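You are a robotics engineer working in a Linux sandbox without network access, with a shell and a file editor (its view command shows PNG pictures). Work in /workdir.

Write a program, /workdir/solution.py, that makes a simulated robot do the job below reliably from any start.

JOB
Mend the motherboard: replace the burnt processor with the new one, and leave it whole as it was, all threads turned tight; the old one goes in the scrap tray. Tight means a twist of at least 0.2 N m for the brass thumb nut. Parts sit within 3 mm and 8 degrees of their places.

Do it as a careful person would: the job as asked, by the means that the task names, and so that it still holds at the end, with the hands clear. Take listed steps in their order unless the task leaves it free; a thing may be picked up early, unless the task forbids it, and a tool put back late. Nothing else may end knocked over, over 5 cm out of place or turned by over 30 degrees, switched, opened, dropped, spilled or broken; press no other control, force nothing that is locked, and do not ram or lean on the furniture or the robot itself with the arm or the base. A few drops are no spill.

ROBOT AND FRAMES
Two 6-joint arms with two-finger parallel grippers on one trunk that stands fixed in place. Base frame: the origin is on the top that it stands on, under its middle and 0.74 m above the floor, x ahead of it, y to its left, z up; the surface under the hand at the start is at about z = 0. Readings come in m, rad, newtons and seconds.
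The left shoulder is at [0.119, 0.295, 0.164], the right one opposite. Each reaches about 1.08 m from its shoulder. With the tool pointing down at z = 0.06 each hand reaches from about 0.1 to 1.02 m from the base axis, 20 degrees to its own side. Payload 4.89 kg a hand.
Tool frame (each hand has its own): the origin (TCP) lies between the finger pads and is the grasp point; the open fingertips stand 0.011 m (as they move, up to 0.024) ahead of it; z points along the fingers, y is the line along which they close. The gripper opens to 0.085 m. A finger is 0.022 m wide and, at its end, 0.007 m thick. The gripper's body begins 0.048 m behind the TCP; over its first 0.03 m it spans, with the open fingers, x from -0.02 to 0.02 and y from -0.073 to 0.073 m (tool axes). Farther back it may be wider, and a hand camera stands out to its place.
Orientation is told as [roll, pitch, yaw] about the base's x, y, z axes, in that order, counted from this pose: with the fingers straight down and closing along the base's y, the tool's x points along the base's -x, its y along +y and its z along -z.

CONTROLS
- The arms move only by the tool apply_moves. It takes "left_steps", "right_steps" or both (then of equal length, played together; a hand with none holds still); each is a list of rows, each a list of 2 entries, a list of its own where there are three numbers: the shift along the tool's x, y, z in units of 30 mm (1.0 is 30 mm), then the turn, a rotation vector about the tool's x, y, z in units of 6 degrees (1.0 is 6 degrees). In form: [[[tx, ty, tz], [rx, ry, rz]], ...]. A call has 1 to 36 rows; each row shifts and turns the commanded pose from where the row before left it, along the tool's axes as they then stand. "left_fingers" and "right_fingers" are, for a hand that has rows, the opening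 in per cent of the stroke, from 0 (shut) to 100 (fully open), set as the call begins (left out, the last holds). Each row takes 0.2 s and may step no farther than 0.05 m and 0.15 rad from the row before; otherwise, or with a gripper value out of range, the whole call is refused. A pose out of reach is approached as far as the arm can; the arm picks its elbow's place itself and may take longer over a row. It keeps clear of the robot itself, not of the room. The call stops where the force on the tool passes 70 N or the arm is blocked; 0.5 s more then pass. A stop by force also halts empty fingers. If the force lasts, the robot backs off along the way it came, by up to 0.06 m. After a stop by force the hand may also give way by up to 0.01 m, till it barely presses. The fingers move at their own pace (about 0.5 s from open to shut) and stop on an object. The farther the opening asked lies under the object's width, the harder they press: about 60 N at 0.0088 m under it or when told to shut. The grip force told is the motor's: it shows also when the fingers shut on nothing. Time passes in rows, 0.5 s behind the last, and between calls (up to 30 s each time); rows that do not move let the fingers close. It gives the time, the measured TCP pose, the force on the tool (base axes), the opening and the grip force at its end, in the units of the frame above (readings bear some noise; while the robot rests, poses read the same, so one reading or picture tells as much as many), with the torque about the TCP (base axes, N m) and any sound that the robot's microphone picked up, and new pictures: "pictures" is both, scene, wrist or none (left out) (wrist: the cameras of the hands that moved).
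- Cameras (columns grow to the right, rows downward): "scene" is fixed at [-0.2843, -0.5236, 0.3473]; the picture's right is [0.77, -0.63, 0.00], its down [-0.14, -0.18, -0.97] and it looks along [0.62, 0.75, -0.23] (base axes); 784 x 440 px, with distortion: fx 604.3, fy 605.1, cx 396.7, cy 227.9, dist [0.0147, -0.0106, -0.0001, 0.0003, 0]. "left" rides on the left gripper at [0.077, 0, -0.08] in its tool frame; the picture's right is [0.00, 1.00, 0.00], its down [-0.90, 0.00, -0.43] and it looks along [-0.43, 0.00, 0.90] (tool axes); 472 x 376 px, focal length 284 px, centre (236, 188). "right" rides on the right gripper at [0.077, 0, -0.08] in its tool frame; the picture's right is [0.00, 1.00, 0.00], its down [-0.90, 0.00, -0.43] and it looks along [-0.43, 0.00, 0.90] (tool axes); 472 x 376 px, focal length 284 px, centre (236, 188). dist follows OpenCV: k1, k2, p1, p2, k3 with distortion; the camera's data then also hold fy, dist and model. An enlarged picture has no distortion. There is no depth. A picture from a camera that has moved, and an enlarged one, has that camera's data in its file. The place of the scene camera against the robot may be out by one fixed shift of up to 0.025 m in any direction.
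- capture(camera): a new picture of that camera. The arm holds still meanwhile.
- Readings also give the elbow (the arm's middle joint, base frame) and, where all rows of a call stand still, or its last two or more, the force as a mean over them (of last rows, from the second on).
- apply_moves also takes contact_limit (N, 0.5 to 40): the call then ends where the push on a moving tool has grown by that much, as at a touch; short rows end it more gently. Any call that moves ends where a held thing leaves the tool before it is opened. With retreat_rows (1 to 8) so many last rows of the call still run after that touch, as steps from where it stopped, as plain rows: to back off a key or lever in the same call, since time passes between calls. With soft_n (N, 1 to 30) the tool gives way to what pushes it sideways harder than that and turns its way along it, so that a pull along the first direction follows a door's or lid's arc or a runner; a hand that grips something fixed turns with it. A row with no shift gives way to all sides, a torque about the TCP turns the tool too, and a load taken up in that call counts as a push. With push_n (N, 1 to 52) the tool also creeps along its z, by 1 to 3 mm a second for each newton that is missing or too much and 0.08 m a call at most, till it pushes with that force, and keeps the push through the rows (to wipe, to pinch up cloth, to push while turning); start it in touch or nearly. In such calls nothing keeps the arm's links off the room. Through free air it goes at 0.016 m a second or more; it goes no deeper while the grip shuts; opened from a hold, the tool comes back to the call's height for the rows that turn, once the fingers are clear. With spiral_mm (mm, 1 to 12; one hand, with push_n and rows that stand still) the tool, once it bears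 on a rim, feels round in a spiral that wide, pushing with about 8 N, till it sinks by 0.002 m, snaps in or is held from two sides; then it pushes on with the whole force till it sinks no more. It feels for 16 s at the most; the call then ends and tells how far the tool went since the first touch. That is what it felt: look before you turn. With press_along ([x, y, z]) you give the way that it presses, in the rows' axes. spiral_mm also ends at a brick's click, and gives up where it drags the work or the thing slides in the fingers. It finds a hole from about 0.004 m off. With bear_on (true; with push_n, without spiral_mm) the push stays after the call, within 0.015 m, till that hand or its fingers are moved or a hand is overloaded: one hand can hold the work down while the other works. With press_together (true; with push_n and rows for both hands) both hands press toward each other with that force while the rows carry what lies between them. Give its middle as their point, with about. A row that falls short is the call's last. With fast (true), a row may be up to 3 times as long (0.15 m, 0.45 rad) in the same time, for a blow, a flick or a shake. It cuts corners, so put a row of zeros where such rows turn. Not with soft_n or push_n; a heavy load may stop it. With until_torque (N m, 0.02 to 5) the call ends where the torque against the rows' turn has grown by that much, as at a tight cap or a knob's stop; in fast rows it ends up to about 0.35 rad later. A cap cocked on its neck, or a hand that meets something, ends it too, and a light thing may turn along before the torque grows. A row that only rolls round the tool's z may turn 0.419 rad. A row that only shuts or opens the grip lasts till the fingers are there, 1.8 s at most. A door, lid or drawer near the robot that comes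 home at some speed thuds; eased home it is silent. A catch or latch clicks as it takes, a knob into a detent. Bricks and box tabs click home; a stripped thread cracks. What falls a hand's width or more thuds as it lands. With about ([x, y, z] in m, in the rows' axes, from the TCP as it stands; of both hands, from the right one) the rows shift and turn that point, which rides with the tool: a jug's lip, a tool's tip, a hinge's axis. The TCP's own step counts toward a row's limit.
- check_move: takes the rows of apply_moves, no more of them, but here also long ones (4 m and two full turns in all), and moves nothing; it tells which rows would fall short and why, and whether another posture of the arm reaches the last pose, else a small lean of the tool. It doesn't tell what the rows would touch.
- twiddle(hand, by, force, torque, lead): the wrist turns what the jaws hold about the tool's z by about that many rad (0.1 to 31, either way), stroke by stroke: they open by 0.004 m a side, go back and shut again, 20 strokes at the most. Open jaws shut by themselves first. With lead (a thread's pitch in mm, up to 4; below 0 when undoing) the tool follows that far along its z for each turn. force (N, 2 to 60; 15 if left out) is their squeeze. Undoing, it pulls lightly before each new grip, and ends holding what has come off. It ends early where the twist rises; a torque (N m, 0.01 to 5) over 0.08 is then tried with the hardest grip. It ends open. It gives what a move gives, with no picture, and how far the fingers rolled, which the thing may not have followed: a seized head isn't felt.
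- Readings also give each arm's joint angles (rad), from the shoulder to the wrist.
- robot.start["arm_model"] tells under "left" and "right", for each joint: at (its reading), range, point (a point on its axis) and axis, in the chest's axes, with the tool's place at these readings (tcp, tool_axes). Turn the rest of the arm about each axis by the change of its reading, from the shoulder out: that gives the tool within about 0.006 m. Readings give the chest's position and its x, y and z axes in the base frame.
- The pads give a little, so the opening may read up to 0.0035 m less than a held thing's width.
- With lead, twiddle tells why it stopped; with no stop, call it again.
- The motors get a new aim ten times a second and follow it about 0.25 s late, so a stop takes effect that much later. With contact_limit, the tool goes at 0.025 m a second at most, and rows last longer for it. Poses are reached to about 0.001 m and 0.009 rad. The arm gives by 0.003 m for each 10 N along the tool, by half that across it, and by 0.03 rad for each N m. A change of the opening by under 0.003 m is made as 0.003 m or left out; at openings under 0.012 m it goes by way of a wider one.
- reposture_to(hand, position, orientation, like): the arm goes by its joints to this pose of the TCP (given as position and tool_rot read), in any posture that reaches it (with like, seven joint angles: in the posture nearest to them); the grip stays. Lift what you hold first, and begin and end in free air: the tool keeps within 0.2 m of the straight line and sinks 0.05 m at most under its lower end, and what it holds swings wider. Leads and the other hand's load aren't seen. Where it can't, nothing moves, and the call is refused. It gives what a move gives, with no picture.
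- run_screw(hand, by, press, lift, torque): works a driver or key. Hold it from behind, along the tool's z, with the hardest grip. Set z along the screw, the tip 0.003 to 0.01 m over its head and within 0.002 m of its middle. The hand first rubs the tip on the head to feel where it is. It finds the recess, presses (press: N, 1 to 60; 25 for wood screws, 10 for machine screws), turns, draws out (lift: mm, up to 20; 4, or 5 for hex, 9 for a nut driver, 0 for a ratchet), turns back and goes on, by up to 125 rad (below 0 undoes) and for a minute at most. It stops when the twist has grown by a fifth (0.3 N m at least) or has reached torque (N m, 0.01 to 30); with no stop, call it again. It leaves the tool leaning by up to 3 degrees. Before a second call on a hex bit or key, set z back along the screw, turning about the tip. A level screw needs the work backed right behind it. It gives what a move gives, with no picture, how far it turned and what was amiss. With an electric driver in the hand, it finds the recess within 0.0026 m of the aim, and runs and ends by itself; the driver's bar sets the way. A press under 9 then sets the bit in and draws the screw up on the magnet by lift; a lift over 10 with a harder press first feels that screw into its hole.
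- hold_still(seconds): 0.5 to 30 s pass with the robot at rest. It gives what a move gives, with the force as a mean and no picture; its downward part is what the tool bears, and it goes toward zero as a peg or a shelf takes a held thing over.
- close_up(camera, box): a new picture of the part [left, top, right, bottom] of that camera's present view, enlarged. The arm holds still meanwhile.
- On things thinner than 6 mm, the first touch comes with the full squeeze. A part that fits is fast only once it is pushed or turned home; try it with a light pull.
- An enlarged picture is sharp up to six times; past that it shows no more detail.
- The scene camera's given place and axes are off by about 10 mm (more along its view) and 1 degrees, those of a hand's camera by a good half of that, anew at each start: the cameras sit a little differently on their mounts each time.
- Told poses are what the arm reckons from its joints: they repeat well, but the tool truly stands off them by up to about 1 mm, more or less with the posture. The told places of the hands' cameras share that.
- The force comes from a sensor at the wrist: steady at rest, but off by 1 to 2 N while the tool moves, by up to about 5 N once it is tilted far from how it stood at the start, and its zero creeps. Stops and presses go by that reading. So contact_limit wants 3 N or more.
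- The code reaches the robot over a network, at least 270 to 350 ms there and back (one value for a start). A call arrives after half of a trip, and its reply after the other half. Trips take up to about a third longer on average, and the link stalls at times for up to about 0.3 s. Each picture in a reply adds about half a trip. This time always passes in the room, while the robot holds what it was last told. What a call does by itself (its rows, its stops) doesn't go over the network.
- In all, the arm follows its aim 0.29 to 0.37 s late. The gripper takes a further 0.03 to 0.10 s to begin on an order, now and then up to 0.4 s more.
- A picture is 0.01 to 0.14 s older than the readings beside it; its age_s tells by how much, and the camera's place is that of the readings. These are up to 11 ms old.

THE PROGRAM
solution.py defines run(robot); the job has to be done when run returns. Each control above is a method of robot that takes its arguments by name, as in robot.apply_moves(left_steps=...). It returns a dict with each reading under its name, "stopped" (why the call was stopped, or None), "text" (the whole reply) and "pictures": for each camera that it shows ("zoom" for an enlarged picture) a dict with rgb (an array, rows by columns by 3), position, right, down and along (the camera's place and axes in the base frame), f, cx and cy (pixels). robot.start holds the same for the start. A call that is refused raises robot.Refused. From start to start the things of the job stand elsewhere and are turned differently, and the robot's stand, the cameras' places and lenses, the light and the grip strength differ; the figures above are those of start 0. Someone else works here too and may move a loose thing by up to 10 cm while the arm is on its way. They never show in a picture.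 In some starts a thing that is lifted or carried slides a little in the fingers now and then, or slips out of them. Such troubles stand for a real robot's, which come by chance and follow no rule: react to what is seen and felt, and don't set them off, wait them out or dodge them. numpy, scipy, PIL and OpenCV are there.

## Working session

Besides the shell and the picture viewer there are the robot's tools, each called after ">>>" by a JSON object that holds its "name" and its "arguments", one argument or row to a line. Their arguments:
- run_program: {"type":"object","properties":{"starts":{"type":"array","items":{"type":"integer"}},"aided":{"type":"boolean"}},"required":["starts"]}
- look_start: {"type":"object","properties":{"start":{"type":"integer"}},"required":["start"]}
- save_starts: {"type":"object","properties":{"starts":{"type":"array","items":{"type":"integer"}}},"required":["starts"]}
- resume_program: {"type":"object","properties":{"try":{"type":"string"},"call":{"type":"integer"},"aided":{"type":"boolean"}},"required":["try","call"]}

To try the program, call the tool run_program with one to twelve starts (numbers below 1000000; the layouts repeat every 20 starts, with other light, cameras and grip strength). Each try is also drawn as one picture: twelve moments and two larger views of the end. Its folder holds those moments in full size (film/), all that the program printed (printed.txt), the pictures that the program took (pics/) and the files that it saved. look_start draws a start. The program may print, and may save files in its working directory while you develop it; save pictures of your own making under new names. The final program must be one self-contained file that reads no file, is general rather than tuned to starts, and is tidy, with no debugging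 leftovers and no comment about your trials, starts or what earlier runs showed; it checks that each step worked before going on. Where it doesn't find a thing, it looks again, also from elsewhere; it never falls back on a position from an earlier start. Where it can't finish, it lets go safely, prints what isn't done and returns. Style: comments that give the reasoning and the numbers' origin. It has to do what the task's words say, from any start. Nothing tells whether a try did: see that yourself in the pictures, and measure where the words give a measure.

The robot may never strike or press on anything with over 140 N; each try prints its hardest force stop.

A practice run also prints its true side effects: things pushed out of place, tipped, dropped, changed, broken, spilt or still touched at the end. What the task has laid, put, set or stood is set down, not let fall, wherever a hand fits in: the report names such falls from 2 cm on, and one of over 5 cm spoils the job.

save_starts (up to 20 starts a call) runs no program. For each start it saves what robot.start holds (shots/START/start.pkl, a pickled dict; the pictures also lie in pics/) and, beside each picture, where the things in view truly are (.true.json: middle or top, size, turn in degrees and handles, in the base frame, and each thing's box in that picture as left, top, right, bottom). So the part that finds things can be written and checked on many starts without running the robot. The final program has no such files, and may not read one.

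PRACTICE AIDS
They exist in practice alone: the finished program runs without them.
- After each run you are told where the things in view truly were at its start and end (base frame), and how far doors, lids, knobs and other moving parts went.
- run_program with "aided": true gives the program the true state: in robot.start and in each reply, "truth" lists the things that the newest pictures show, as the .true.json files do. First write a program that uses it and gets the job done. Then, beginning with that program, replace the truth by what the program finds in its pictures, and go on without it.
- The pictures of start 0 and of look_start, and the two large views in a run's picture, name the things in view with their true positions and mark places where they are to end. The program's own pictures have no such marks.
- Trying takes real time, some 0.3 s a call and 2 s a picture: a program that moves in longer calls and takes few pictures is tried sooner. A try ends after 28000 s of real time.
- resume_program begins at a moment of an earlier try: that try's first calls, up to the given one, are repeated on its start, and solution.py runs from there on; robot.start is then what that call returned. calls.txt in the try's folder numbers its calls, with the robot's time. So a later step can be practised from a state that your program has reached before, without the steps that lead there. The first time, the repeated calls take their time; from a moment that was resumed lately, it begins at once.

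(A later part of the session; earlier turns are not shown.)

```bash
cd /workdir && wc -l src/*.py dev/hook.py && cat dev/hook.py dev/build.sh dev/lg.sh && cat src/a_geometry.py src/b_shapes.py
```

```text
   98 src/a_geometry.py
  251 src/b_shapes.py
  254 src/c_vision.py
  207 src/d_hand.py
  637 src/e_job.py
   55 dev/hook.py
 1502 total


# ======== development hook
import time as _time, traceback as _tb, builtins as _b
np.set_printoptions(precision=2, suppress=True, linewidth=200)
_log = open('log.txt', 'w'); _J = {}
def _say(*a):
    _log.write('%6.1f ' % _J.get('clock', 0) + ' '.join(map(str, a)) + '\n'); _log.flush()
def print(*a): _say('PRINT', *a); _b.print(int(_J.get('clock', 0)), *[str(x)[:110] for x in a])
def _six(T): return '%s%s' % (np.round(T[:3, 3] * 1e3, 1), np.round(rotation_vector(T) / DEG, 1))
class _Robot:
    def __init__(s, r): s.r = r; s.start = r.start; s.Refused = r.Refused; s.n = 0
    def __getattr__(s, name):
        def call(**kw):
            rep = getattr(s.r, name)(**kw); s.n += 1
            if name == 'check_move':
                if 'every row' not in rep['text']: _say('   check:', rep['text'][:130].replace('\n', ' '))
                return rep
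            _J['clock'] = rep.get('clock', 0)
            if rep.get('pictures'): _J['truth'] = rep.get('truth'); _J['pic'] = s.n
            extra = [l for l in rep['text'].split('\n') if not l.startswith(('clock', 'left_', 'right_', 'chest', 'head pan')) and 'joints allow' not in l]
            opts = {k: (round(v, 1) if isinstance(v, float) else v) for k, v in kw.items() if 'steps' not in k and k not in ('camera', 'hand')}
            _say('   #%d' % s.n, name[:5], len(kw.get('right_steps', [])) or '', opts or '', np.array(rep['right_position']) * 1e3, np.round(np.degrees(rep['right_tool_rot']), 1), 'F', rep['right_wrist_force'], 'Mz', rep['right_moment'][2], 'gap %.1f' % (rep['right_finger_gap'] * 1e3), rep['right_grasp_force'], '>> ' + ' / '.join(extra)[:200] if extra else '')
            return rep
        return call
def _truth(name):
    key = {'burnt processor': 'burnt', 'new processor': 'new', 'scrap tray': 'tray'}.get(name, name.split()[-1])
    return ' '.join('%s y%s t%s' % (np.round(np.array(t['centre']) * 1e3).astype(int), t['yaw'], t.get('tilt')) for t in (_J.get('truth') or []) if key in t['name'] and 'centre' in t)
_find = find
def find(views, shape, guess, *a, **k):
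    t = _time.process_time(); fit = _find(views, shape, guess, *a, **k)
    _say('      find pic', _J.get('pic'), _six(fit.frame), 'col %.2f met %.2f t %.1f' % (fit.colour, fit.met, _time.process_time() - t))
    return fit
def _wrap(name):
    f = getattr(Job, name)
    def g(self, *a, **k):
        th = a[0] if a and isinstance(a[0], Thing) else None
        if name not in ('check_grip', 'note_grip', 'sight', 'nut_height'): _say(name.upper(), th.name if th else '')
        before = getattr(th, 'grip', None)
        r = f(self, *a, **k)
        if name == 'sight': _say('  SIGHT', th.name, r, _six(th.frame), 'T', _truth(th.name))
        if name == 'note_grip' and r: _say('  GRIP', th.name, _six(self.hand.tool @ th.grip), 'in tool', np.round(th.grip[:3, 3] * 1e3, 1), 'T', _truth(th.name))
        if name == 'check_grip': _say('  HELD', th.name, None if r is None else 'change ' + _six(inv(before) @ th.grip) + ' middle ' + _six(r @ shift(*th.shape.middle)), 'T', _truth(th.name))
        if name == 'nut_height': _say('  NUT %.2f' % (r * 1e3), 'T', _truth(th.name))
        if name == 'free_place': _say('  PLACE', _six(r))
        if name == 'calibrate': _say('  CAL', _six(self.eye.mount_error), _six(self.board.frame)); np.savez('cal.npz', e=self.eye.mount_error, b=self.board.frame, c=self.eye.bench_chroma)
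        if name == 'survey': cv2.imwrite('map.png', np.dstack([self.bench.bare.reshape(self.bench.form) * 255, np.clip(self.bench.clearance.reshape(self.bench.form) * 1000, 0, 255), (self.bench.clearance.reshape(self.bench.form) == 0) * 255]).astype(np.uint8))
        return r
    setattr(Job, name, g)
for _n in _WRAPPED if '_WRAPPED' in dir() else 'survey calibrate sight locate pick note_grip check_grip set_down free_place take_off unscrew scrap offer push_home put_on nut_height screw_on tighten withdraw'.split():
    if hasattr(Job, _n): _wrap(_n)
_run = run
def run(robot):
    try: _run(_Robot(robot))
    except Exception: _say(_tb.format_exc()); _b.print(_tb.format_exc()[-600:])
#!/bin/bash
# build.sh [final]
cd /workdir; cat src/[a-z]_*.py > solution.py; [ "$1" = final ] || cat dev/hook.py >> solution.py; python3 -c "import ast;ast.parse(open('solution.py').read())" && wc -l solution.py
#!/bin/bash
# lg.sh rundir [from to]: the log without single calls
f=$(ls -d /workdir/runs/$1*/ | head -1); grep -v '^ *[0-9.]* *#\|find pic\|check:' $f/log.txt | awk -v a=${2:-0} -v b=${3:-99999} '($1+0>=a && $1+0<=b)' | sed 's/  */ /g; s/\[ /[/g' | cut -c1-${W:-190}
"""Replace a motherboard's burnt processor.

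The right arm does the work and sees through its wrist camera; the left one stays out of the way.
The order is the leaflet's: fan, thumb nuts, clamp bar and heat sink come off and wait on the bench,
the burnt processor goes to the scrap tray, and the new one and the cooler go on in reverse.

Every pose comes from fitting a wire model of the thing to a picture. Loose things are looked at
right before they are gripped (somebody may have moved them), and again in the hand right before
they are put in (they may have slid). Lengths are in m, those of the models in mm.
"""
from collections import namedtuple
from copy import copy
from itertools import product

import cv2
import numpy as np
from scipy import ndimage, optimize
from scipy.spatial.transform import Rotation

MM = 0.001
DEG = np.pi / 180
inv = np.linalg.inv


class Trouble(Exception):
    """A step has failed in every way that the program knows."""


# ---------------------------------------------------------------------------- poses (4 x 4)

def pose(axes=np.eye(3), place=(0, 0, 0)):
    result = np.eye(4)
    result[:3, :3], result[:3, 3] = axes, place
    return result


def twist(six):
    """The pose of a shift (first three numbers) and a rotation vector (last three)."""
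    return pose(Rotation.from_rotvec(np.array(six[3:6], float)).as_matrix(), six[:3])


def shift(x=0.0, y=0.0, z=0.0):
    return pose(place=(x, y, z))


def turn(x=0.0, y=0.0, z=0.0):
    return twist([0, 0, 0, x, y, z])


def apply(frame, points):
    return np.asarray(points) @ frame[:3, :3].T + frame[:3, 3]


def rotation_vector(frame):
    return Rotation.from_matrix(frame[:3, :3]).as_rotvec()


def yaw_of(frame):
    return np.arctan2(frame[1, 0] - frame[0, 1], frame[0, 0] + frame[1, 1])


def tilt_of(frame):
    return np.arccos(np.clip(frame[2, 2], -1, 1))


def wrap(angle, period=2 * np.pi):
    return (angle + period / 2) % period - period / 2


def distance(a, b):
    """Level distance between two poses."""
    return np.linalg.norm(a[:2, 3] - b[:2, 3])


def span(reach, step):
    """Even steps from -reach to reach, through zero."""
    count = int(reach / step + 1e-6)
    return np.arange(-count, count + 1) * step


def lattice(*axes):
    return np.stack(np.meshgrid(*axes, indexing='ij'), -1).reshape(-1, len(axes))


DOWN = pose(np.diag([-1.0, 1.0, -1.0]))     # the tool at orientation [0, 0, 0]


def upright(x, y, z, yaw):
    """A tool pose with the fingers straight down."""
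    return shift(x, y, z) @ turn(z=yaw) @ DOWN


def tip_lead(gap):
    """How far the fingertips stand ahead of the TCP. They swing on 57 mm links, which
    gives the data sheet's 11 mm when open and 24 mm when shut."""
    return np.sqrt(0.05715 ** 2 - (gap / 2 - 0.0058) ** 2) - 0.0328


# ---------------------------------------------------------------------------- models

COLOURS = ('bench', 'green', 'red', 'pink', 'gold', 'brown', 'grey', 'light', 'dark')


def rectangle(x0, x1, y0, y1):
    return np.array([[x0, y0], [x1, y0], [x1, y1], [x0, y1]], float)


def box(half_x, half_y):
    return rectangle(-half_x, half_x, -half_y, half_y)


def circle(radius, x=0.0, y=0.0, count=24):
    angle = (np.arange(count) + 0.5) * 2 * np.pi / count
    return np.c_[x + radius * np.cos(angle), y + radius * np.sin(angle)]


def rounded(x0, x1, y0, y1, radius):
    """A rectangle with round corners."""
    centres = rectangle(x0 + radius, x1 - radius, y0 + radius, y1 - radius)[[2, 3, 0, 1]]
    return np.repeat(centres, 4, axis=0) + circle(radius, count=16)


def along(outline, step):
    """Points about a step apart on a closed outline, and its direction at each."""
    points, directions = [], []
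    for a, b in zip(outline, np.roll(outline, -1, axis=0)):
        length = np.linalg.norm(b - a)
        count = max(1, round(length / step))
        points += [a + (b - a) * (k + 0.5) / count for k in range(count)]
        directions += [(b - a) / length] * count
    return np.array(points), np.array(directions)


def prism(outline, z0, z1):
    """A convex, anticlockwise outline drawn up from z0 to z1, as planes (normals, offsets)."""
    side = np.roll(outline, -1, axis=0) - outline
    normals = np.c_[side[:, 1], -side[:, 0]] / np.linalg.norm(side, axis=1)[:, None]
    offsets = np.r_[(normals * outline).sum(1), z1, -z0] * MM
    return np.r_[np.c_[normals, np.zeros(len(side))], [[0, 0, 1], [0, 0, -1]]], offsets


def blocked(points, eye, solids):
    """Which points have one of the solids between them and the eye."""
    result = np.zeros(len(points), bool)
    for normals, offsets in solids:
        rate = (eye - points) @ normals.T
        rate[np.abs(rate) < 1e-12] = 1e-12
        crossing = (offsets - 0.1 * MM - points @ normals.T) / rate
        enters = np.where(rate < 0, crossing, 0).max(1)
        leaves = np.where(rate > 0, crossing, 1).min(1)
        result |= enters < leaves
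    return result


class Shape:
    """What a thing looks like: edges, solids that hide edges, and spots of known colour.
    Its origin is the middle of its foot, with z up and y along the line of the studs."""

    def __init__(self, step):
        self.step = step
        self.solids = []
        self.points, self.directions = np.zeros((0, 3)), np.zeros((0, 3))
        self.spots, self.colours, self.weights = np.zeros((0, 3)), np.zeros(0, int), np.zeros(0)
        self.beside = np.zeros(0, bool)

    def edge(self, outline, z, step=None):
        points, directions = along(outline, step or self.step)
        self.points = np.r_[self.points, np.c_[points, np.full(len(points), z)] * MM]
        self.directions = np.r_[self.directions, np.c_[directions, np.zeros(len(points))]]

    def solid(self, outline, z0, z1):
        self.solids.append(prism(outline, z0, z1))

    def block(self, outline, z0, z1):
        self.solid(outline, z0, z1)
        self.edge(outline, z0)
        self.edge(outline, z1)

    def paint(self, colour, spots, z, weight=1.0, beside=False):
        """The spots have this colour; with a weight below zero they have another."""
        count = len(spots)
        self.spots = np.r_[self.spots, np.c_[np.array(spots), np.full(count, z)] * MM]
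        self.colours = np.r_[self.colours, [COLOURS.index(colour)] * count]
        self.weights = np.r_[self.weights, [weight / count] * count]
        self.beside = np.r_[self.beside, [beside] * count]

    def surround(self, colour, outline, height, step, weight=1.0):
        """The thing's colour ends within this outline, which keeps it from matching larger things."""
        for z in (0, height):
            self.paint(colour, along(outline, step)[0], z, -weight / 2, beside=True)

    def upright_edge(self, x, y, z0, z1):
        heights = np.linspace(z0, z1, 5)[1:-1]
        self.points = np.r_[self.points, lattice([x], [y], heights) * MM]
        self.directions = np.r_[self.directions, [[0, 0, 1]] * len(heights)]

    def finished(self):
        """Edges along x, y and z each fix other things, so the rarer kind counts for more."""
        kind = np.abs(self.directions).argmax(1)
        self.worth = np.bincount(kind)[kind] ** -0.7
        self.worth /= self.worth.sum()
        self.low, self.high = self.points.min(0), self.points.max(0)
        self.low[2] = 0
        self.middle = (self.low + self.high) / 2
        self.radius = np.linalg.norm(self.points - self.middle, axis=1).max()
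        self.moved = np.zeros_like(self.points)
        return self

    def corners(self, margin=0.0):
        return lattice(*zip(self.low - [margin, margin, 0], self.high + [margin, margin, 0]))


# The sizes below are measured on the parts, in rectified close-ups.
STUD_Y = 50          # the two studs stand this far to either side of the socket's middle
PCB_TOP = 18.6
GOLD_MARK = np.array([[-30.5, 30.5], [-30.5, 47.5], [-47.5, 30.5]])


def board_shape():
    """The bolted board with its cooler on. The origin lies on the bench under the socket."""
    shape = Shape(4)
    shape.edge(rectangle(-90, 110, -105, 105), 3.9)                     # base plate
    shape.edge(rectangle(-75, 95.1, -85.1, 85.1), PCB_TOP)
    shape.edge(GOLD_MARK, PCB_TOP, step=2)
    shape.edge(rectangle(-50, 2, -82.2, -72.1), 30)                     # white connector
    shape.edge(circle(9.3), 80.1)                                       # the fan's hub
    shape.solid(rectangle(-75, 95, -85, 85), 17, PCB_TOP)
    shape.solid(rectangle(-50, 2, -82.2, -72.1), PCB_TOP, 30)
    shape.solid(rectangle(72, 97, -50, 75), PCB_TOP, 38)                # ports
    shape.solid(box(27.5, 27.5), PCB_TOP, 80)
    for side in (-1, 1):
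        shape.solid(circle(13, y=side * STUD_Y, count=12), 55, 80)
        shape.solid(rectangle(-8, 8, *sorted((side * 26, side * 57))), 55, 98)
    shape.paint('green', lattice([-55, -38, 30, 85], [-62, 62, 75]), PCB_TOP)
    shape.paint('bench', along(rectangle(-110, 130, -135, 135), 60)[0], 0, 0.5)
    shape.paint('dark', lattice([-22, 22], [-22, 22]), 80, 0.5)
    shape.paint('light', circle(4, count=4), 80, 0.5)
    shape.paint('light', lattice([-42, -24, -6], [-77]), 30, 0.5)
    shape.paint('gold', [GOLD_MARK.mean(0)], PCB_TOP, 0.2)
    return shape.finished()


def fan_shape():
    shape = Shape(3)
    shape.block(box(27.5, 27.5), 0, 12)
    shape.edge(circle(9.3, count=48), 12.1)                             # the hub's white label
    for side in (-1, 1):
        arm = np.r_[[[-7, 30.5], [7, 30.5]], circle(7, y=STUD_Y, count=20)[:10]] * side
        shape.solid(arm, 14, 30)
        shape.edge(arm, 30, step=2)
        shape.solid(rectangle(-8, 8, *sorted((side * 26, side * 30.5))), 0, 30)
        shape.paint('dark', lattice([-4, 4], side * np.array([33, 42, 52])), 30, 0.5)
    shape.paint('light', np.r_[circle(7, count=6), [[0, 0]]], 12)
    shape.paint('dark', np.r_[lattice([-24, 24], [-24, -18, 18, 24]), circle(10.5, count=8)], 12)
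    shape.paint('dark', lattice([-16, 16], [-52, -42, 42, 52]), 14, -0.5, beside=True)
    return shape.finished()


def nut_shape():
    shape = Shape(1.5)
    shape.block(circle(12.8, count=48), 3, 15)                          # mean of the flutes
    shape.edge(circle(3.2, count=16), 15)
    shape.paint('gold', np.r_[circle(11, count=12), circle(6, count=6)], 15)
    shape.surround('gold', circle(16, count=12), 15, 10)
    return shape.finished()


def bar_shape():
    shape = Shape(4)
    shape.solid(box(7, 59), 0, 10)
    shape.edge(box(7, 59), 0)
    shape.edge(box(6.8, 58.8), 10, step=2.5)                            # inside its chamfer
    for side in (-1, 1):
        shape.edge(circle(3.9, y=side * STUD_Y, count=20), 10)
    shape.paint('red', lattice([-4.5, 4.5], [-56, -42, -28, -14, 0, 14, 28, 42, 56]), 10)
    shape.surround('red', box(11, 63), 10, 12)
    return shape.finished()


def sink_shape():
    shape = Shape(10)
    shape.solid(box(25, 25), 0, 3)
    shape.edge(box(25, 25), 0, step=4)
    fins = np.linspace(-24.2, 24.2, 15)
    for x in fins:
        top = 24 if abs(x) < 8 else 26                                  # the groove for the bar
        fin = rectangle(x - 0.8, x + 0.8, -25, 25)
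        shape.solid(fin, 0, top)
        shape.edge(fin, top)
        for corner in fin[[0, 2]]:
            shape.upright_edge(*corner, 3, top)
        shape.paint('light', lattice([x], [-22, 0, 22]), top, 0.5 / len(fins))
    shape.paint('grey', lattice(span(21, 7), span(21, 7)), 25)
    shape.surround('grey', box(29, 29), 26, 12)
    return shape.finished()


def processor_shape(colour):
    """The cut, gold corner is at (-x, +y), as it is in the socket."""
    def cut_square(half, cut):
        return np.array([[-half, -half], [half, -half], [half, half],
                         [cut - half, half], [-half, half - cut]])

    shape = Shape(2)
    shape.block(cut_square(20, 5.5), 0, 2)
    shape.solid(cut_square(18.7, 4.7), 2, 6)
    shape.edge(cut_square(18.7, 4.7), 6)
    shape.edge(np.array([[-18.6, 5.2], [-5.2, 18.6]]), 6)
    band = np.array([[-16, 11], [-13.5, 13.5], [-11, 16]])
    shape.paint('gold', band, 6, 0.5)
    shape.paint(colour, along(box(16, 16), 8)[0][:10], 6)
    shape.paint(colour, lattice([-15.5], [-10, -2]), 6, 0.2)
    shape.surround(colour, box(24, 24), 6, 12, 0.7)
    return shape.finished()


def tray_shape():
    shape = Shape(5)
    shape.edge(rounded(-65, 65, -55, 55, 12), 26)
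    shape.edge(rounded(-65, 65, -55, 55, 12), 0)
    shape.solid(rounded(-65, 65, -55, 55, 12), 0, 26)
    shape.paint('red', along(box(58, 48), 16)[0], 26)
    shape.surround('red', box(73, 63), 26, 16)
    return shape.finished()


def pad_shape():
    """The pink pad on which the new processor waits."""
    shape = Shape(5)
    shape.solid(box(35, 35), 0, 3)
    shape.solid(box(20, 20), 3, 22)
    shape.edge(box(35, 35), 3)
    shape.paint('pink', along(box(30, 30), 12)[0], 3)
    shape.surround('pink', box(42, 42), 3, 16)
    return shape.finished()


def finger_solids(gap):
    """The fingers and their links in the tool's frame, a little oversize."""
    inner, tip = gap / 2 / MM, tip_lead(gap) / MM
    solids = []
    for side in (-1, 1):
        for width, y0, y1, z in ((12, inner - 0.3, inner + 10, tip + 1),
                                 (16, inner + 5, inner + 60, tip - 12),
                                 (20, max(0.8 * inner, 7), 70, tip - 51)):
            solids.append(prism(rectangle(-width, width, *sorted((side * y0, side * y1))), -60, z))
    return solids
```

```bash
cd /workdir && cat src/c_vision.py
```

```text
# ---------------------------------------------------------------------------- seeing

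def ramp(value, zero, one):
    return np.clip((value - zero) / (one - zero), 0, 1)


def chroma(rgb):
    """log(red / green) and log(green / blue), which shade and exposure hardly change."""
    logs = np.log(rgb + 4)
    return logs[..., :2] - logs[..., 1:]


class View:
    """A picture of the wrist camera with everything needed to measure in it."""

    def __init__(self, picture, tool, gap, mount_error, bench_chroma):
        self.rgb = cv2.GaussianBlur(np.asarray(picture['rgb'], np.float32), (0, 0), 0.7)
        axes = np.array([picture['right'], picture['down'], picture['along']]).T
        self.told = pose(Rotation.from_matrix(axes).as_matrix(), picture['position'])
        self.camera = self.told @ mount_error
        self.focal = picture['f']
        self.centre = np.array([picture['cx'], picture['cy']]) - 0.5     # to array indices
        self.size = np.array(self.rgb.shape[1::-1])
        self.tool, self.gap, self.bench_chroma = tool, gap, bench_chroma
        self.layers = {}

    def project(self, points):
        """Pixels of points in the camera's frame."""
        return points[..., :2] / np.maximum(points[..., 2:], 1e-3) * self.focal + self.centre

    def pixels(self, points):
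        """Pixels of points in the base frame."""
        return self.project(apply(inv(self.camera), points))

    def scale(self, frame):
        """Pixels to the metre at a thing's distance."""
        return self.focal / max((inv(self.camera) @ frame)[2, 3], 0.05)

    def shows(self, points):
        """Which points in the base frame lie in the picture and clear of the fingers."""
        pixels, to_tool = self.pixels(points), inv(self.tool)
        inside = ((pixels > 3) & (pixels < self.size - 4)).all(1)
        inside[inside] = ~blocked(apply(to_tool, points[inside]),
                                  apply(to_tool, self.camera[:3, 3]), finger_solids(self.gap))
        return inside

    def colours(self):
        """How much each pixel has of each of COLOURS, from 0 to 1. The limits lie midway
        between the chromas and brightnesses of the things themselves."""
        if 'colours' not in self.layers:
            both = chroma(self.rgb)
            red, yellow, level = both[..., 0], both[..., 1], self.rgb.max(2)
            bench = ramp(np.linalg.norm(both - self.bench_chroma, axis=2), 0.2, 0.11)
            plain = ramp(np.hypot(red - 0.04, yellow - 0.06), 0.28, 0.16)
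            warm = ramp(red, -0.05, 0.1) * ramp(red, 0.9, 0.65)
            maps = dict(
                bench=bench,
                green=ramp(np.minimum(-red, yellow), 0.08, 0.2),
                red=ramp(red, 0.6, 0.9),
                pink=ramp(red, 0.15, 0.27) * ramp(red, 0.75, 0.6) * ramp(yellow, 0.25, 0.12),
                gold=warm * ramp(yellow, 0.3, 0.6),
                brown=warm * ramp(red + yellow, 0.35, 0.6) * ramp(level, 150, 110),
                grey=plain,
                light=plain * ramp(level, 60, 95),
                dark=plain * ramp(level, 100, 70))
            self.layers['colours'] = np.stack([maps[name] for name in COLOURS], -1)
        return self.layers['colours']

    def evidence(self, blur):
        """Layers for the search: each colour from -1 to 1, then the local edge direction as the
        cosine and sine of twice its angle. All are zero (no evidence) where the fingers are."""
        blur = round(max(blur, 0.5) * 2) / 2
        if blur not in self.layers:
            gx, gy = (cv2.Sobel(self.rgb, -1, *order) / 4 for order in ((1, 0), (0, 1)))
            xx, yy, xy = (gx * gx).sum(2), (gy * gy).sum(2), (gx * gy).sum(2)
            direction = np.stack([xx - yy, 2 * xy], -1) / (xx + yy + 150)[..., None]
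            layers = np.concatenate([2 * self.colours() - 1, direction], -1).astype(np.float32)
            layers *= self.clear_of_fingers()[..., None]
            layers = cv2.GaussianBlur(layers, (0, 0), blur)
            self.layers[blur] = np.pad(layers, ((1, 1), (1, 1), (0, 0)))
        return self.layers[blur]

    def clear_of_fingers(self):
        if 'clear' not in self.layers:
            columns, rows = (np.arange(2, size, 4) for size in self.size)
            rays = (lattice(rows, columns)[:, ::-1] - self.centre) / self.focal
            to_tool = inv(self.tool) @ self.camera
            far = apply(to_tool, np.c_[rays, np.ones(len(rays))])
            clear = ~blocked(far, to_tool[:3, 3], finger_solids(self.gap))
            clear = clear.reshape(len(rows), len(columns)).astype(np.float32)
            self.layers['clear'] = cv2.resize(clear, tuple(map(int, self.size)))
        return self.layers['clear']

    def outline(self, shape, frame, clip=True):
        """Which edge points of a shape the camera can see, their pixels and edge normals."""
        eye = apply(inv(frame), self.camera[:3, 3])
        seen = ~blocked(shape.points - shape.moved, eye, shape.solids)
        if clip:
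            seen &= self.shows(apply(frame, shape.points))
        points = shape.points[seen]
        pixels = self.pixels(apply(frame, points))
        ahead = self.pixels(apply(frame, points + 0.1 * MM * shape.directions[seen])) - pixels
        ahead /= np.linalg.norm(ahead, axis=1)[:, None] + 1e-12
        return seen, pixels, ahead[:, ::-1] * [1, -1]

    def match(self, shape, frame, shifts, step):
        """How well the picture agrees with the shape at frame + each shift: colour, edges."""
        layers = self.evidence(0.4 * step * self.scale(frame))
        to_camera = inv(self.camera)
        moved = (shifts @ to_camera[:3, :3].T).astype(np.float32)[:, None]
        samples = 120 if len(shifts) < 5000 else 40

        def read(points, layer):
            pixels = self.project(apply(to_camera @ frame, points).astype(np.float32) + moved)
            index = np.clip(pixels + 1.5, 0, self.size + 1).astype(np.int32)
            return layers[index[..., 1], index[..., 0], layer]

        # A spot beside the thing says nothing if the thing itself is before or behind it.
        eye = apply(inv(frame), self.camera[:3, 3])
        behind = shape.spots + shape.beside[:, None] * (shape.spots - eye)
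        weights = shape.weights * ~blocked(behind, eye, shape.solids)
        colour = read(shape.spots, shape.colours) @ weights / np.abs(weights).sum()

        seen, _, normals = self.outline(shape, frame, clip=False)
        worth = np.cumsum(shape.worth[seen])
        keep = np.searchsorted(worth, (np.arange(samples) + 0.5) / samples * worth[-1])
        points, (x, y) = shape.points[seen][keep], normals[keep].T
        edges = read(points, -2) @ (x * x - y * y) + read(points, -1) @ (2 * x * y)
        return colour, edges / samples

    def snap(self, pixels, normals, reach):
        """Offset along each normal to the nearest strong edge, and a weight from 0 to 1."""
        steps = span(np.ceil(reach) + 1.5, 0.5)
        profile = 0
        for aside in (-1.5, 0, 1.5):        # three lines side by side average out the grain
            start = pixels + aside * normals[:, ::-1] * [1, -1]
            line = (start[:, None] + steps[:, None] * normals[:, None]).astype(np.float32)
            profile = profile + cv2.remap(self.rgb, line, None, cv2.INTER_CUBIC,
                                          borderMode=cv2.BORDER_REPLICATE) / 3
        slope = np.linalg.norm(profile[:, 2:] - profile[:, :-2], axis=2)
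        before, here, after, steps = slope[:, :-2], slope[:, 1:-1], slope[:, 2:], steps[2:-2]
        merit = here / (here + 12) * np.exp(-0.5 * (steps / (0.6 * reach)) ** 2)
        merit *= (here >= before) & (here > after)
        best = np.arange(len(pixels)), merit.argmax(1)
        before, here, after = before[best], here[best], after[best]
        vertex = 0.25 * (before - after) / np.minimum(before - 2 * here + after, -1e-6)
        weights = (merit[best] > 0) * here ** 2 / (here ** 2 + 36)
        return steps[best[1]] + np.clip(vertex, -0.25, 0.25), weights


Fit = namedtuple('Fit', 'frame colour met')     # met: the share of the edges that are there


def merit(fit):
    return fit.met + 0.5 * fit.colour


def search(views, shape, guess, axes, reach, swing, step, count=1):
    """Try the shape on a grid of poses round the guess: shifted within reach along the axes and
    turned within swing about them. Gives the count best poses that are not each other's
    neighbours, each with its colour score."""
    shifts = lattice(*(span(r, step) for r in reach)) @ axes.T
    pivot = pose(axes, apply(guess, shape.middle))
    pitch = 1.5 * step / shape.radius           # moves the shape's rim by little more than a step
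    found = []
    for angles in lattice(*(span(s, min(s, pitch)) if s else [0] for s in swing)):
        frame = pivot @ turn(*angles) @ inv(pivot) @ guess
        colour, edges = np.mean([view.match(shape, frame, shifts, step) for view in views], axis=0)
        total = colour + edges
        for _ in range(count):
            k = total.argmax()
            found.append((total[k], shift(*shifts[k]) @ frame, colour[k]))
            total[np.linalg.norm(shifts - shifts[k], axis=1) < 2.5 * step] = -np.inf
    best, corners = [], shape.corners()
    for _, frame, colour in sorted(found, key=lambda item: -item[0]):
        if len(best) < count and all(np.abs(apply(frame, corners) - apply(other, corners)).max()
                                     > 2.5 * step for other, _ in best):
            best.append((frame, colour))
    return best


def refine(views, shape, guess, axes, spread):
    """Pull the shape's edges onto those of the pictures (Gauss-Newton, outliers weighed down).
    spread says how far it may be expected to shift along the axes and to turn about them."""
    pivot = pose(axes, apply(guess, shape.middle))
    rest = inv(pivot) @ guess
    x, met = np.zeros(6), 0.0
    for reach in np.array([1.5, 1.2, 1.0, 0.8, 0.6, 0.5, 0.4, 0.4]) * MM:
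        frame = pivot @ twist(x) @ rest
        normal, right, hits, worth = np.diag(1 / spread ** 2), -x / spread ** 2, 0.0, 0.0
        for view in views:
            seen, pixels, normals = view.outline(shape, frame)
            if seen.sum() < 8:
                continue
            scale = view.scale(frame)
            within = max(1.5, reach * scale)
            offsets, weights = view.snap(pixels, normals, within)
            error = 0.3 + 0.1 * MM * scale          # of an edge in the picture and in the model
            weights *= shape.worth[seen]
            hits += weights @ (1 / (1 + (offsets / (2.5 * error)) ** 4))
            worth += shape.worth[seen].sum()
            # Neighbouring points err alike, so a whole shape counts as 40 independent ones.
            weights *= 40 / error ** 2 / (1 + (offsets / (0.35 * within)) ** 2)
            slopes = np.array([
                ((view.pixels(apply(pivot @ twist(x + nudge) @ rest, shape.points[seen])) - pixels)
                 * normals).sum(1) / 1e-6 for nudge in 1e-6 * np.eye(6)])
            normal += (slopes * weights) @ slopes.T
            right += (slopes * weights) @ offsets
        x = x + np.linalg.solve(normal, right)
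        met = hits / max(worth, 0.2 * len(views))   # a scrap of the shape is no proof
    frame = pivot @ twist(x) @ rest
    colour = np.mean([view.match(shape, frame, np.zeros((1, 3)), 0)[0] for view in views])
    return Fit(frame, colour, met)


def find_all(views, shape, guess, reach, swing, step, spread, axes=np.eye(3), count=4):
    """Search from coarse to fine and refine the best few poses."""
    fits = []
    for frame, _ in search(views, shape, guess, axes, reach, swing, step, count):
        fine = step
        while fine > 0.8 * MM:
            near, turned = np.minimum(reach, 1.4 * fine), np.minimum(swing, 1.5 * fine / shape.radius)
            fine /= 3
            frame = search(views, shape, frame, axes, near, turned, fine)[0][0]
        fits.append(refine(views, shape, frame, axes, spread))
    return fits


def find(*arguments, **options):
    return max(find_all(*arguments, **options), key=merit)


def as_seen(view, shape, frame):
    """The shape with its edges moved to where this picture has them, its pose being known.
    Fitted to a later picture from the same side, it is free of the model's small errors."""
    seen, pixels, normals = view.outline(shape, frame)
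    offsets, weights = view.snap(pixels, normals, max(1.5, 0.7 * MM * view.scale(frame)))
    to_camera = inv(view.camera) @ frame
    points = apply(to_camera, shape.points[seen])
    points[:, :2] += normals * (offsets * (weights > 0.5) * points[:, 2] / view.focal)[:, None]
    learnt = copy(shape)
    learnt.moved = np.zeros_like(shape.points)
    learnt.moved[seen] = apply(inv(to_camera), points) - shape.points[seen]
    learnt.points = shape.points + learnt.moved
    return learnt


# How free a thing is: lying on a level top, held (in the tool's axes, y between the pads), or
# anyhow. Three shifts, then three turns.
RESTING = np.array([5 * MM, 5 * MM, 0.2 * MM, 0.15 * DEG, 0.15 * DEG, 5 * DEG])
HELD = np.array([5 * MM, 0.5 * MM, 5 * MM, 0.4 * DEG, 5 * DEG, 1 * DEG])
LOOSE = np.array([5 * MM, 5 * MM, 5 * MM, 5 * DEG, 5 * DEG, 5 * DEG])
```

```bash
cd /workdir && cat src/d_hand.py
```

```text
# ---------------------------------------------------------------------------- the hand

class Dropped(Exception):
    """What the hand held has left it."""


STILL = [[0, 0, 0], [0, 0, 0]]
ROW_SHIFT, ROW_TURN, ROW_ROLL = 0.045, 0.14, 0.41    # just under what a row may do
WRIST_RANGE = 2.9                                    # of the last joint's 3.05 rad either way


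class Hand:
    """One arm. Moves are planned from the measured pose, so errors do not add up."""

    def __init__(self, robot, side):
        self.robot, self.side = robot, side
        model = robot.start['arm_model'][side]
        shoulder = np.array(model['point'][0])
        self.base = (shoulder + robot.start['chest position'])[:2]
        self.wrist_offset = (np.array(model['point'][-1]) - shoulder) @ model['axis'][1]
        self.asked = None       # the opening last asked for
        self.load = None        # the part that is held
        self.read(robot.start)

    def read(self, reply):
        def reading(name):
            return np.array(reply[f'{self.side}_{name}'])

        self.reply = reply
        axes = Rotation.from_euler('xyz', reading('tool_rot')).as_matrix()
        self.tool = pose(axes, reading('position')) @ DOWN
        self.force, self.moment = reading('wrist_force'), reading('moment')
        self.gap, self.wrist = float(reading('finger_gap')), reading('joint angles')[-1]
        # Without a thing between them, the fingers reach the opening that was asked for.
        if self.load and self.gap < self.asked + 1.2 * MM:
            self.load = None
            raise Dropped

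    def wrist_at(self, goal):
        """The last joint's angle at a pose: it takes up what the first joint turns."""
        def heading(tool):
            x, y = apply(tool, [0, 0, -0.25])[:2] - self.base     # the wrist is 0.25 m up the tool
            aside = np.clip(self.wrist_offset / np.hypot(x, y), -1, 1)
            return np.arctan2(y, x) - np.arcsin(aside) - yaw_of(tool @ DOWN)

        return wrap(self.wrist + heading(goal) - heading(self.tool))

    def through(self, places, shares, goal, step=ROW_SHIFT):
        """Row poses from here through the places, turned by those shares of the way to the goal's
        orientation. The turn goes the way round that keeps the wrist within its range."""
        start = self.tool
        spin = wrap(yaw_of(goal @ DOWN) - yaw_of(start @ DOWN))
        spin -= 2 * np.pi * round((self.wrist_at(goal) - self.wrist + spin) / (2 * np.pi))
        lean = rotation_vector(turn(z=-spin) @ goal @ inv(start))
        angle = abs(spin) + np.linalg.norm(lean)
        path, last = [], np.r_[start[:3, 3], 0]
        for station in np.c_[places, shares]:
            leg = station - last
            count = int(np.ceil(max(np.linalg.norm(leg[:3]) / step, leg[3] * angle / ROW_TURN) - 1e-6))
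            for *place, share in np.linspace(last, station, count + 1)[1:]:
                turned = turn(z=share * spin) @ turn(*share * lean) @ start
                path.append(pose(turned[:3, :3], place))
            last = station
        return path or [goal]

    def line(self, goal, step=ROW_SHIFT):
        return self.through([goal[:3, 3]], [1], goal, step)

    def rows(self, path):
        rows, at = [], self.tool
        for goal in path:
            step = inv(at) @ goal
            moved, turned = np.round(step[:3, 3], 4), rotation_vector(step)    # the robot rounds so
            rows.append([(moved / 0.03).tolist(), (turned / (6 * DEG)).tolist()])
            at = at @ twist(np.r_[moved, turned])
        return rows

    def play(self, rows, gap=None, **options):
        if gap is not None:
            self.asked = gap
            options[f'{self.side}_fingers'] = float(np.clip(100 * gap / 0.085, 0, 100))
        self.read(self.robot.apply_moves(**{f'{self.side}_steps': rows}, **options))
        return not self.reply['stopped']

    def follow(self, path, gap=None, **options):
        """True if the tool got to the path's end. A row that falls short reports no stop."""
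        for first in range(0, len(path), 35):
            part = path[first:first + 35]
            if not self.play(self.rows(part) + [STILL], gap, **options):
                return False
            if np.linalg.norm(self.tool[:3, 3] - part[-1][:3, 3]) > 12 * MM:
                return False
        return True

    def move(self, goal, step=ROW_SHIFT, **options):
        return self.follow(self.line(goal, step), **options)

    def rise(self, height, **options):
        """Straight up to that height of the TCP, unless it is higher already."""
        return self.move(shift(z=max(height - self.tool[2, 3], 0)) @ self.tool, **options)

    def settle(self, goal):
        """Take out what friction in the joints has left of a move."""
        for _ in range(3):
            error = inv(self.tool) @ goal
            if (np.linalg.norm(error[:3, 3]) < 0.3 * MM
                    and np.linalg.norm(rotation_vector(error)) < 0.25 * DEG):
                return
            self.move(goal)

    def set_gap(self, gap):
        self.play([STILL], gap)

    def release(self, gap):
        self.load = None
        self.set_gap(gap)

    def roll(self, angle, sink=0.0, **options):
        """Turn about the fingers' direction (clockwise from above), sinking evenly meanwhile."""
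        count = max(1, int(np.ceil(abs(angle) / ROW_ROLL)))
        depths = np.diff(np.round(np.linspace(0, sink, count + 1), 4))
        return self.play([[[0, 0, float(depth / 0.03)], [0, 0, float(angle / count / (6 * DEG))]]
                          for depth in depths], **options)

    def can_reach(self, *goals):
        """Whether the arm can go to the goals in turn (the first from straight above)."""
        if abs(self.wrist_at(goals[0])) > WRIST_RANGE:
            return False
        height = max(self.tool[2, 3], goals[0][2, 3])
        places = [[*self.tool[:2, 3], height], [*goals[0][:2, 3], height], goals[0][:3, 3]]
        path = self.through(places, [0, 1, 1], goals[0], step=0.3)
        path = path[::-3][::-1] + list(goals[1:])       # the check takes longer rows
        text = self.robot.check_move(**{f'{self.side}_steps': self.rows(path)})['text']
        return 'every row is in reach' in text


class Eye:
    """The hand's camera."""

    def __init__(self, robot, hand):
        self.robot, self.hand = robot, hand
        self.mount_error = np.eye(4)
        self.bench_chroma = None
        self.whole = self.view(robot.start['pictures'][hand.side])
        self.mount = inv(hand.tool) @ self.whole.told

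    def view(self, picture):
        return View(picture, self.hand.tool, self.hand.gap, self.mount_error, self.bench_chroma)

    def wide(self):
        reply = self.robot.capture(camera=self.hand.side)
        self.hand.read(reply)
        return self.view(reply['pictures'][self.hand.side])

    def close(self, shape, frame, margin):
        """An enlarged picture of a shape and so much of its surroundings."""
        camera = self.hand.tool @ self.mount @ self.mount_error
        size = self.whole.size
        pixels = self.whole.project(apply(inv(camera) @ frame, shape.corners(margin)))
        low, high = np.clip(pixels.min(0), 0, size), np.clip(pixels.max(0), 0, size)
        extent = size * max(((high - low) / size).max(), 1 / 5)
        corner = np.clip((low + high - extent) / 2, 0, size - extent)
        reply = self.robot.close_up(camera=self.hand.side,
                                    box=[int(v) for v in np.r_[corner, corner + extent]])
        self.hand.read(reply)
        return self.view(reply['pictures']['zoom'])


class Bench:
    """A map of the bench in 1 cm cells: where it is bare, and how far tall things are."""
    CELL = 0.01

    def __init__(self):
        self.axes = np.arange(-0.15, 0.9, self.CELL), np.arange(-1.0, 1.0, self.CELL)
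        self.form = tuple(map(len, self.axes))
        self.cells = lattice(*self.axes, [0])
        self.bare = np.zeros(len(self.cells), bool)
        self.clearance = None

    def add(self, view):
        seen = view.shows(self.cells)
        column, row = np.round(view.pixels(self.cells[seen])).astype(int).T
        self.bare[seen] |= view.colours()[row, column, COLOURS.index('bench')] > 0.5

    def under(self, shape, frame, margin=0.0):
        points = apply(inv(frame), self.cells + [0, 0, frame[2, 3]])[:, :2]
        return ((points > shape.low[:2] - margin) & (points < shape.high[:2] + margin)).all(1)

    def distance_from(self, mask):
        return ndimage.distance_transform_edt(~mask.reshape(self.form), sampling=self.CELL).ravel()

    def finish(self, low_things):
        """What is neither bare nor one of these things counts as tall: the leaflet, the robot's
        own parts, and all that was not seen."""
        tall = ~self.bare
        for thing in low_things:
            tall &= ~self.under(thing.shape, thing.frame, 0.025)
        self.clearance = self.distance_from(
            ndimage.binary_opening(tall.reshape(self.form), np.ones((3, 3))))

    def room(self, places):
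        """The distance from each place to the nearest tall thing."""
        index = np.round((np.asarray(places)[..., :2] - self.cells[0, :2]) / self.CELL).astype(int)
        index = np.clip(index, 0, np.array(self.form) - 1)
        return self.clearance.reshape(self.form)[index[..., 0], index[..., 1]]
```

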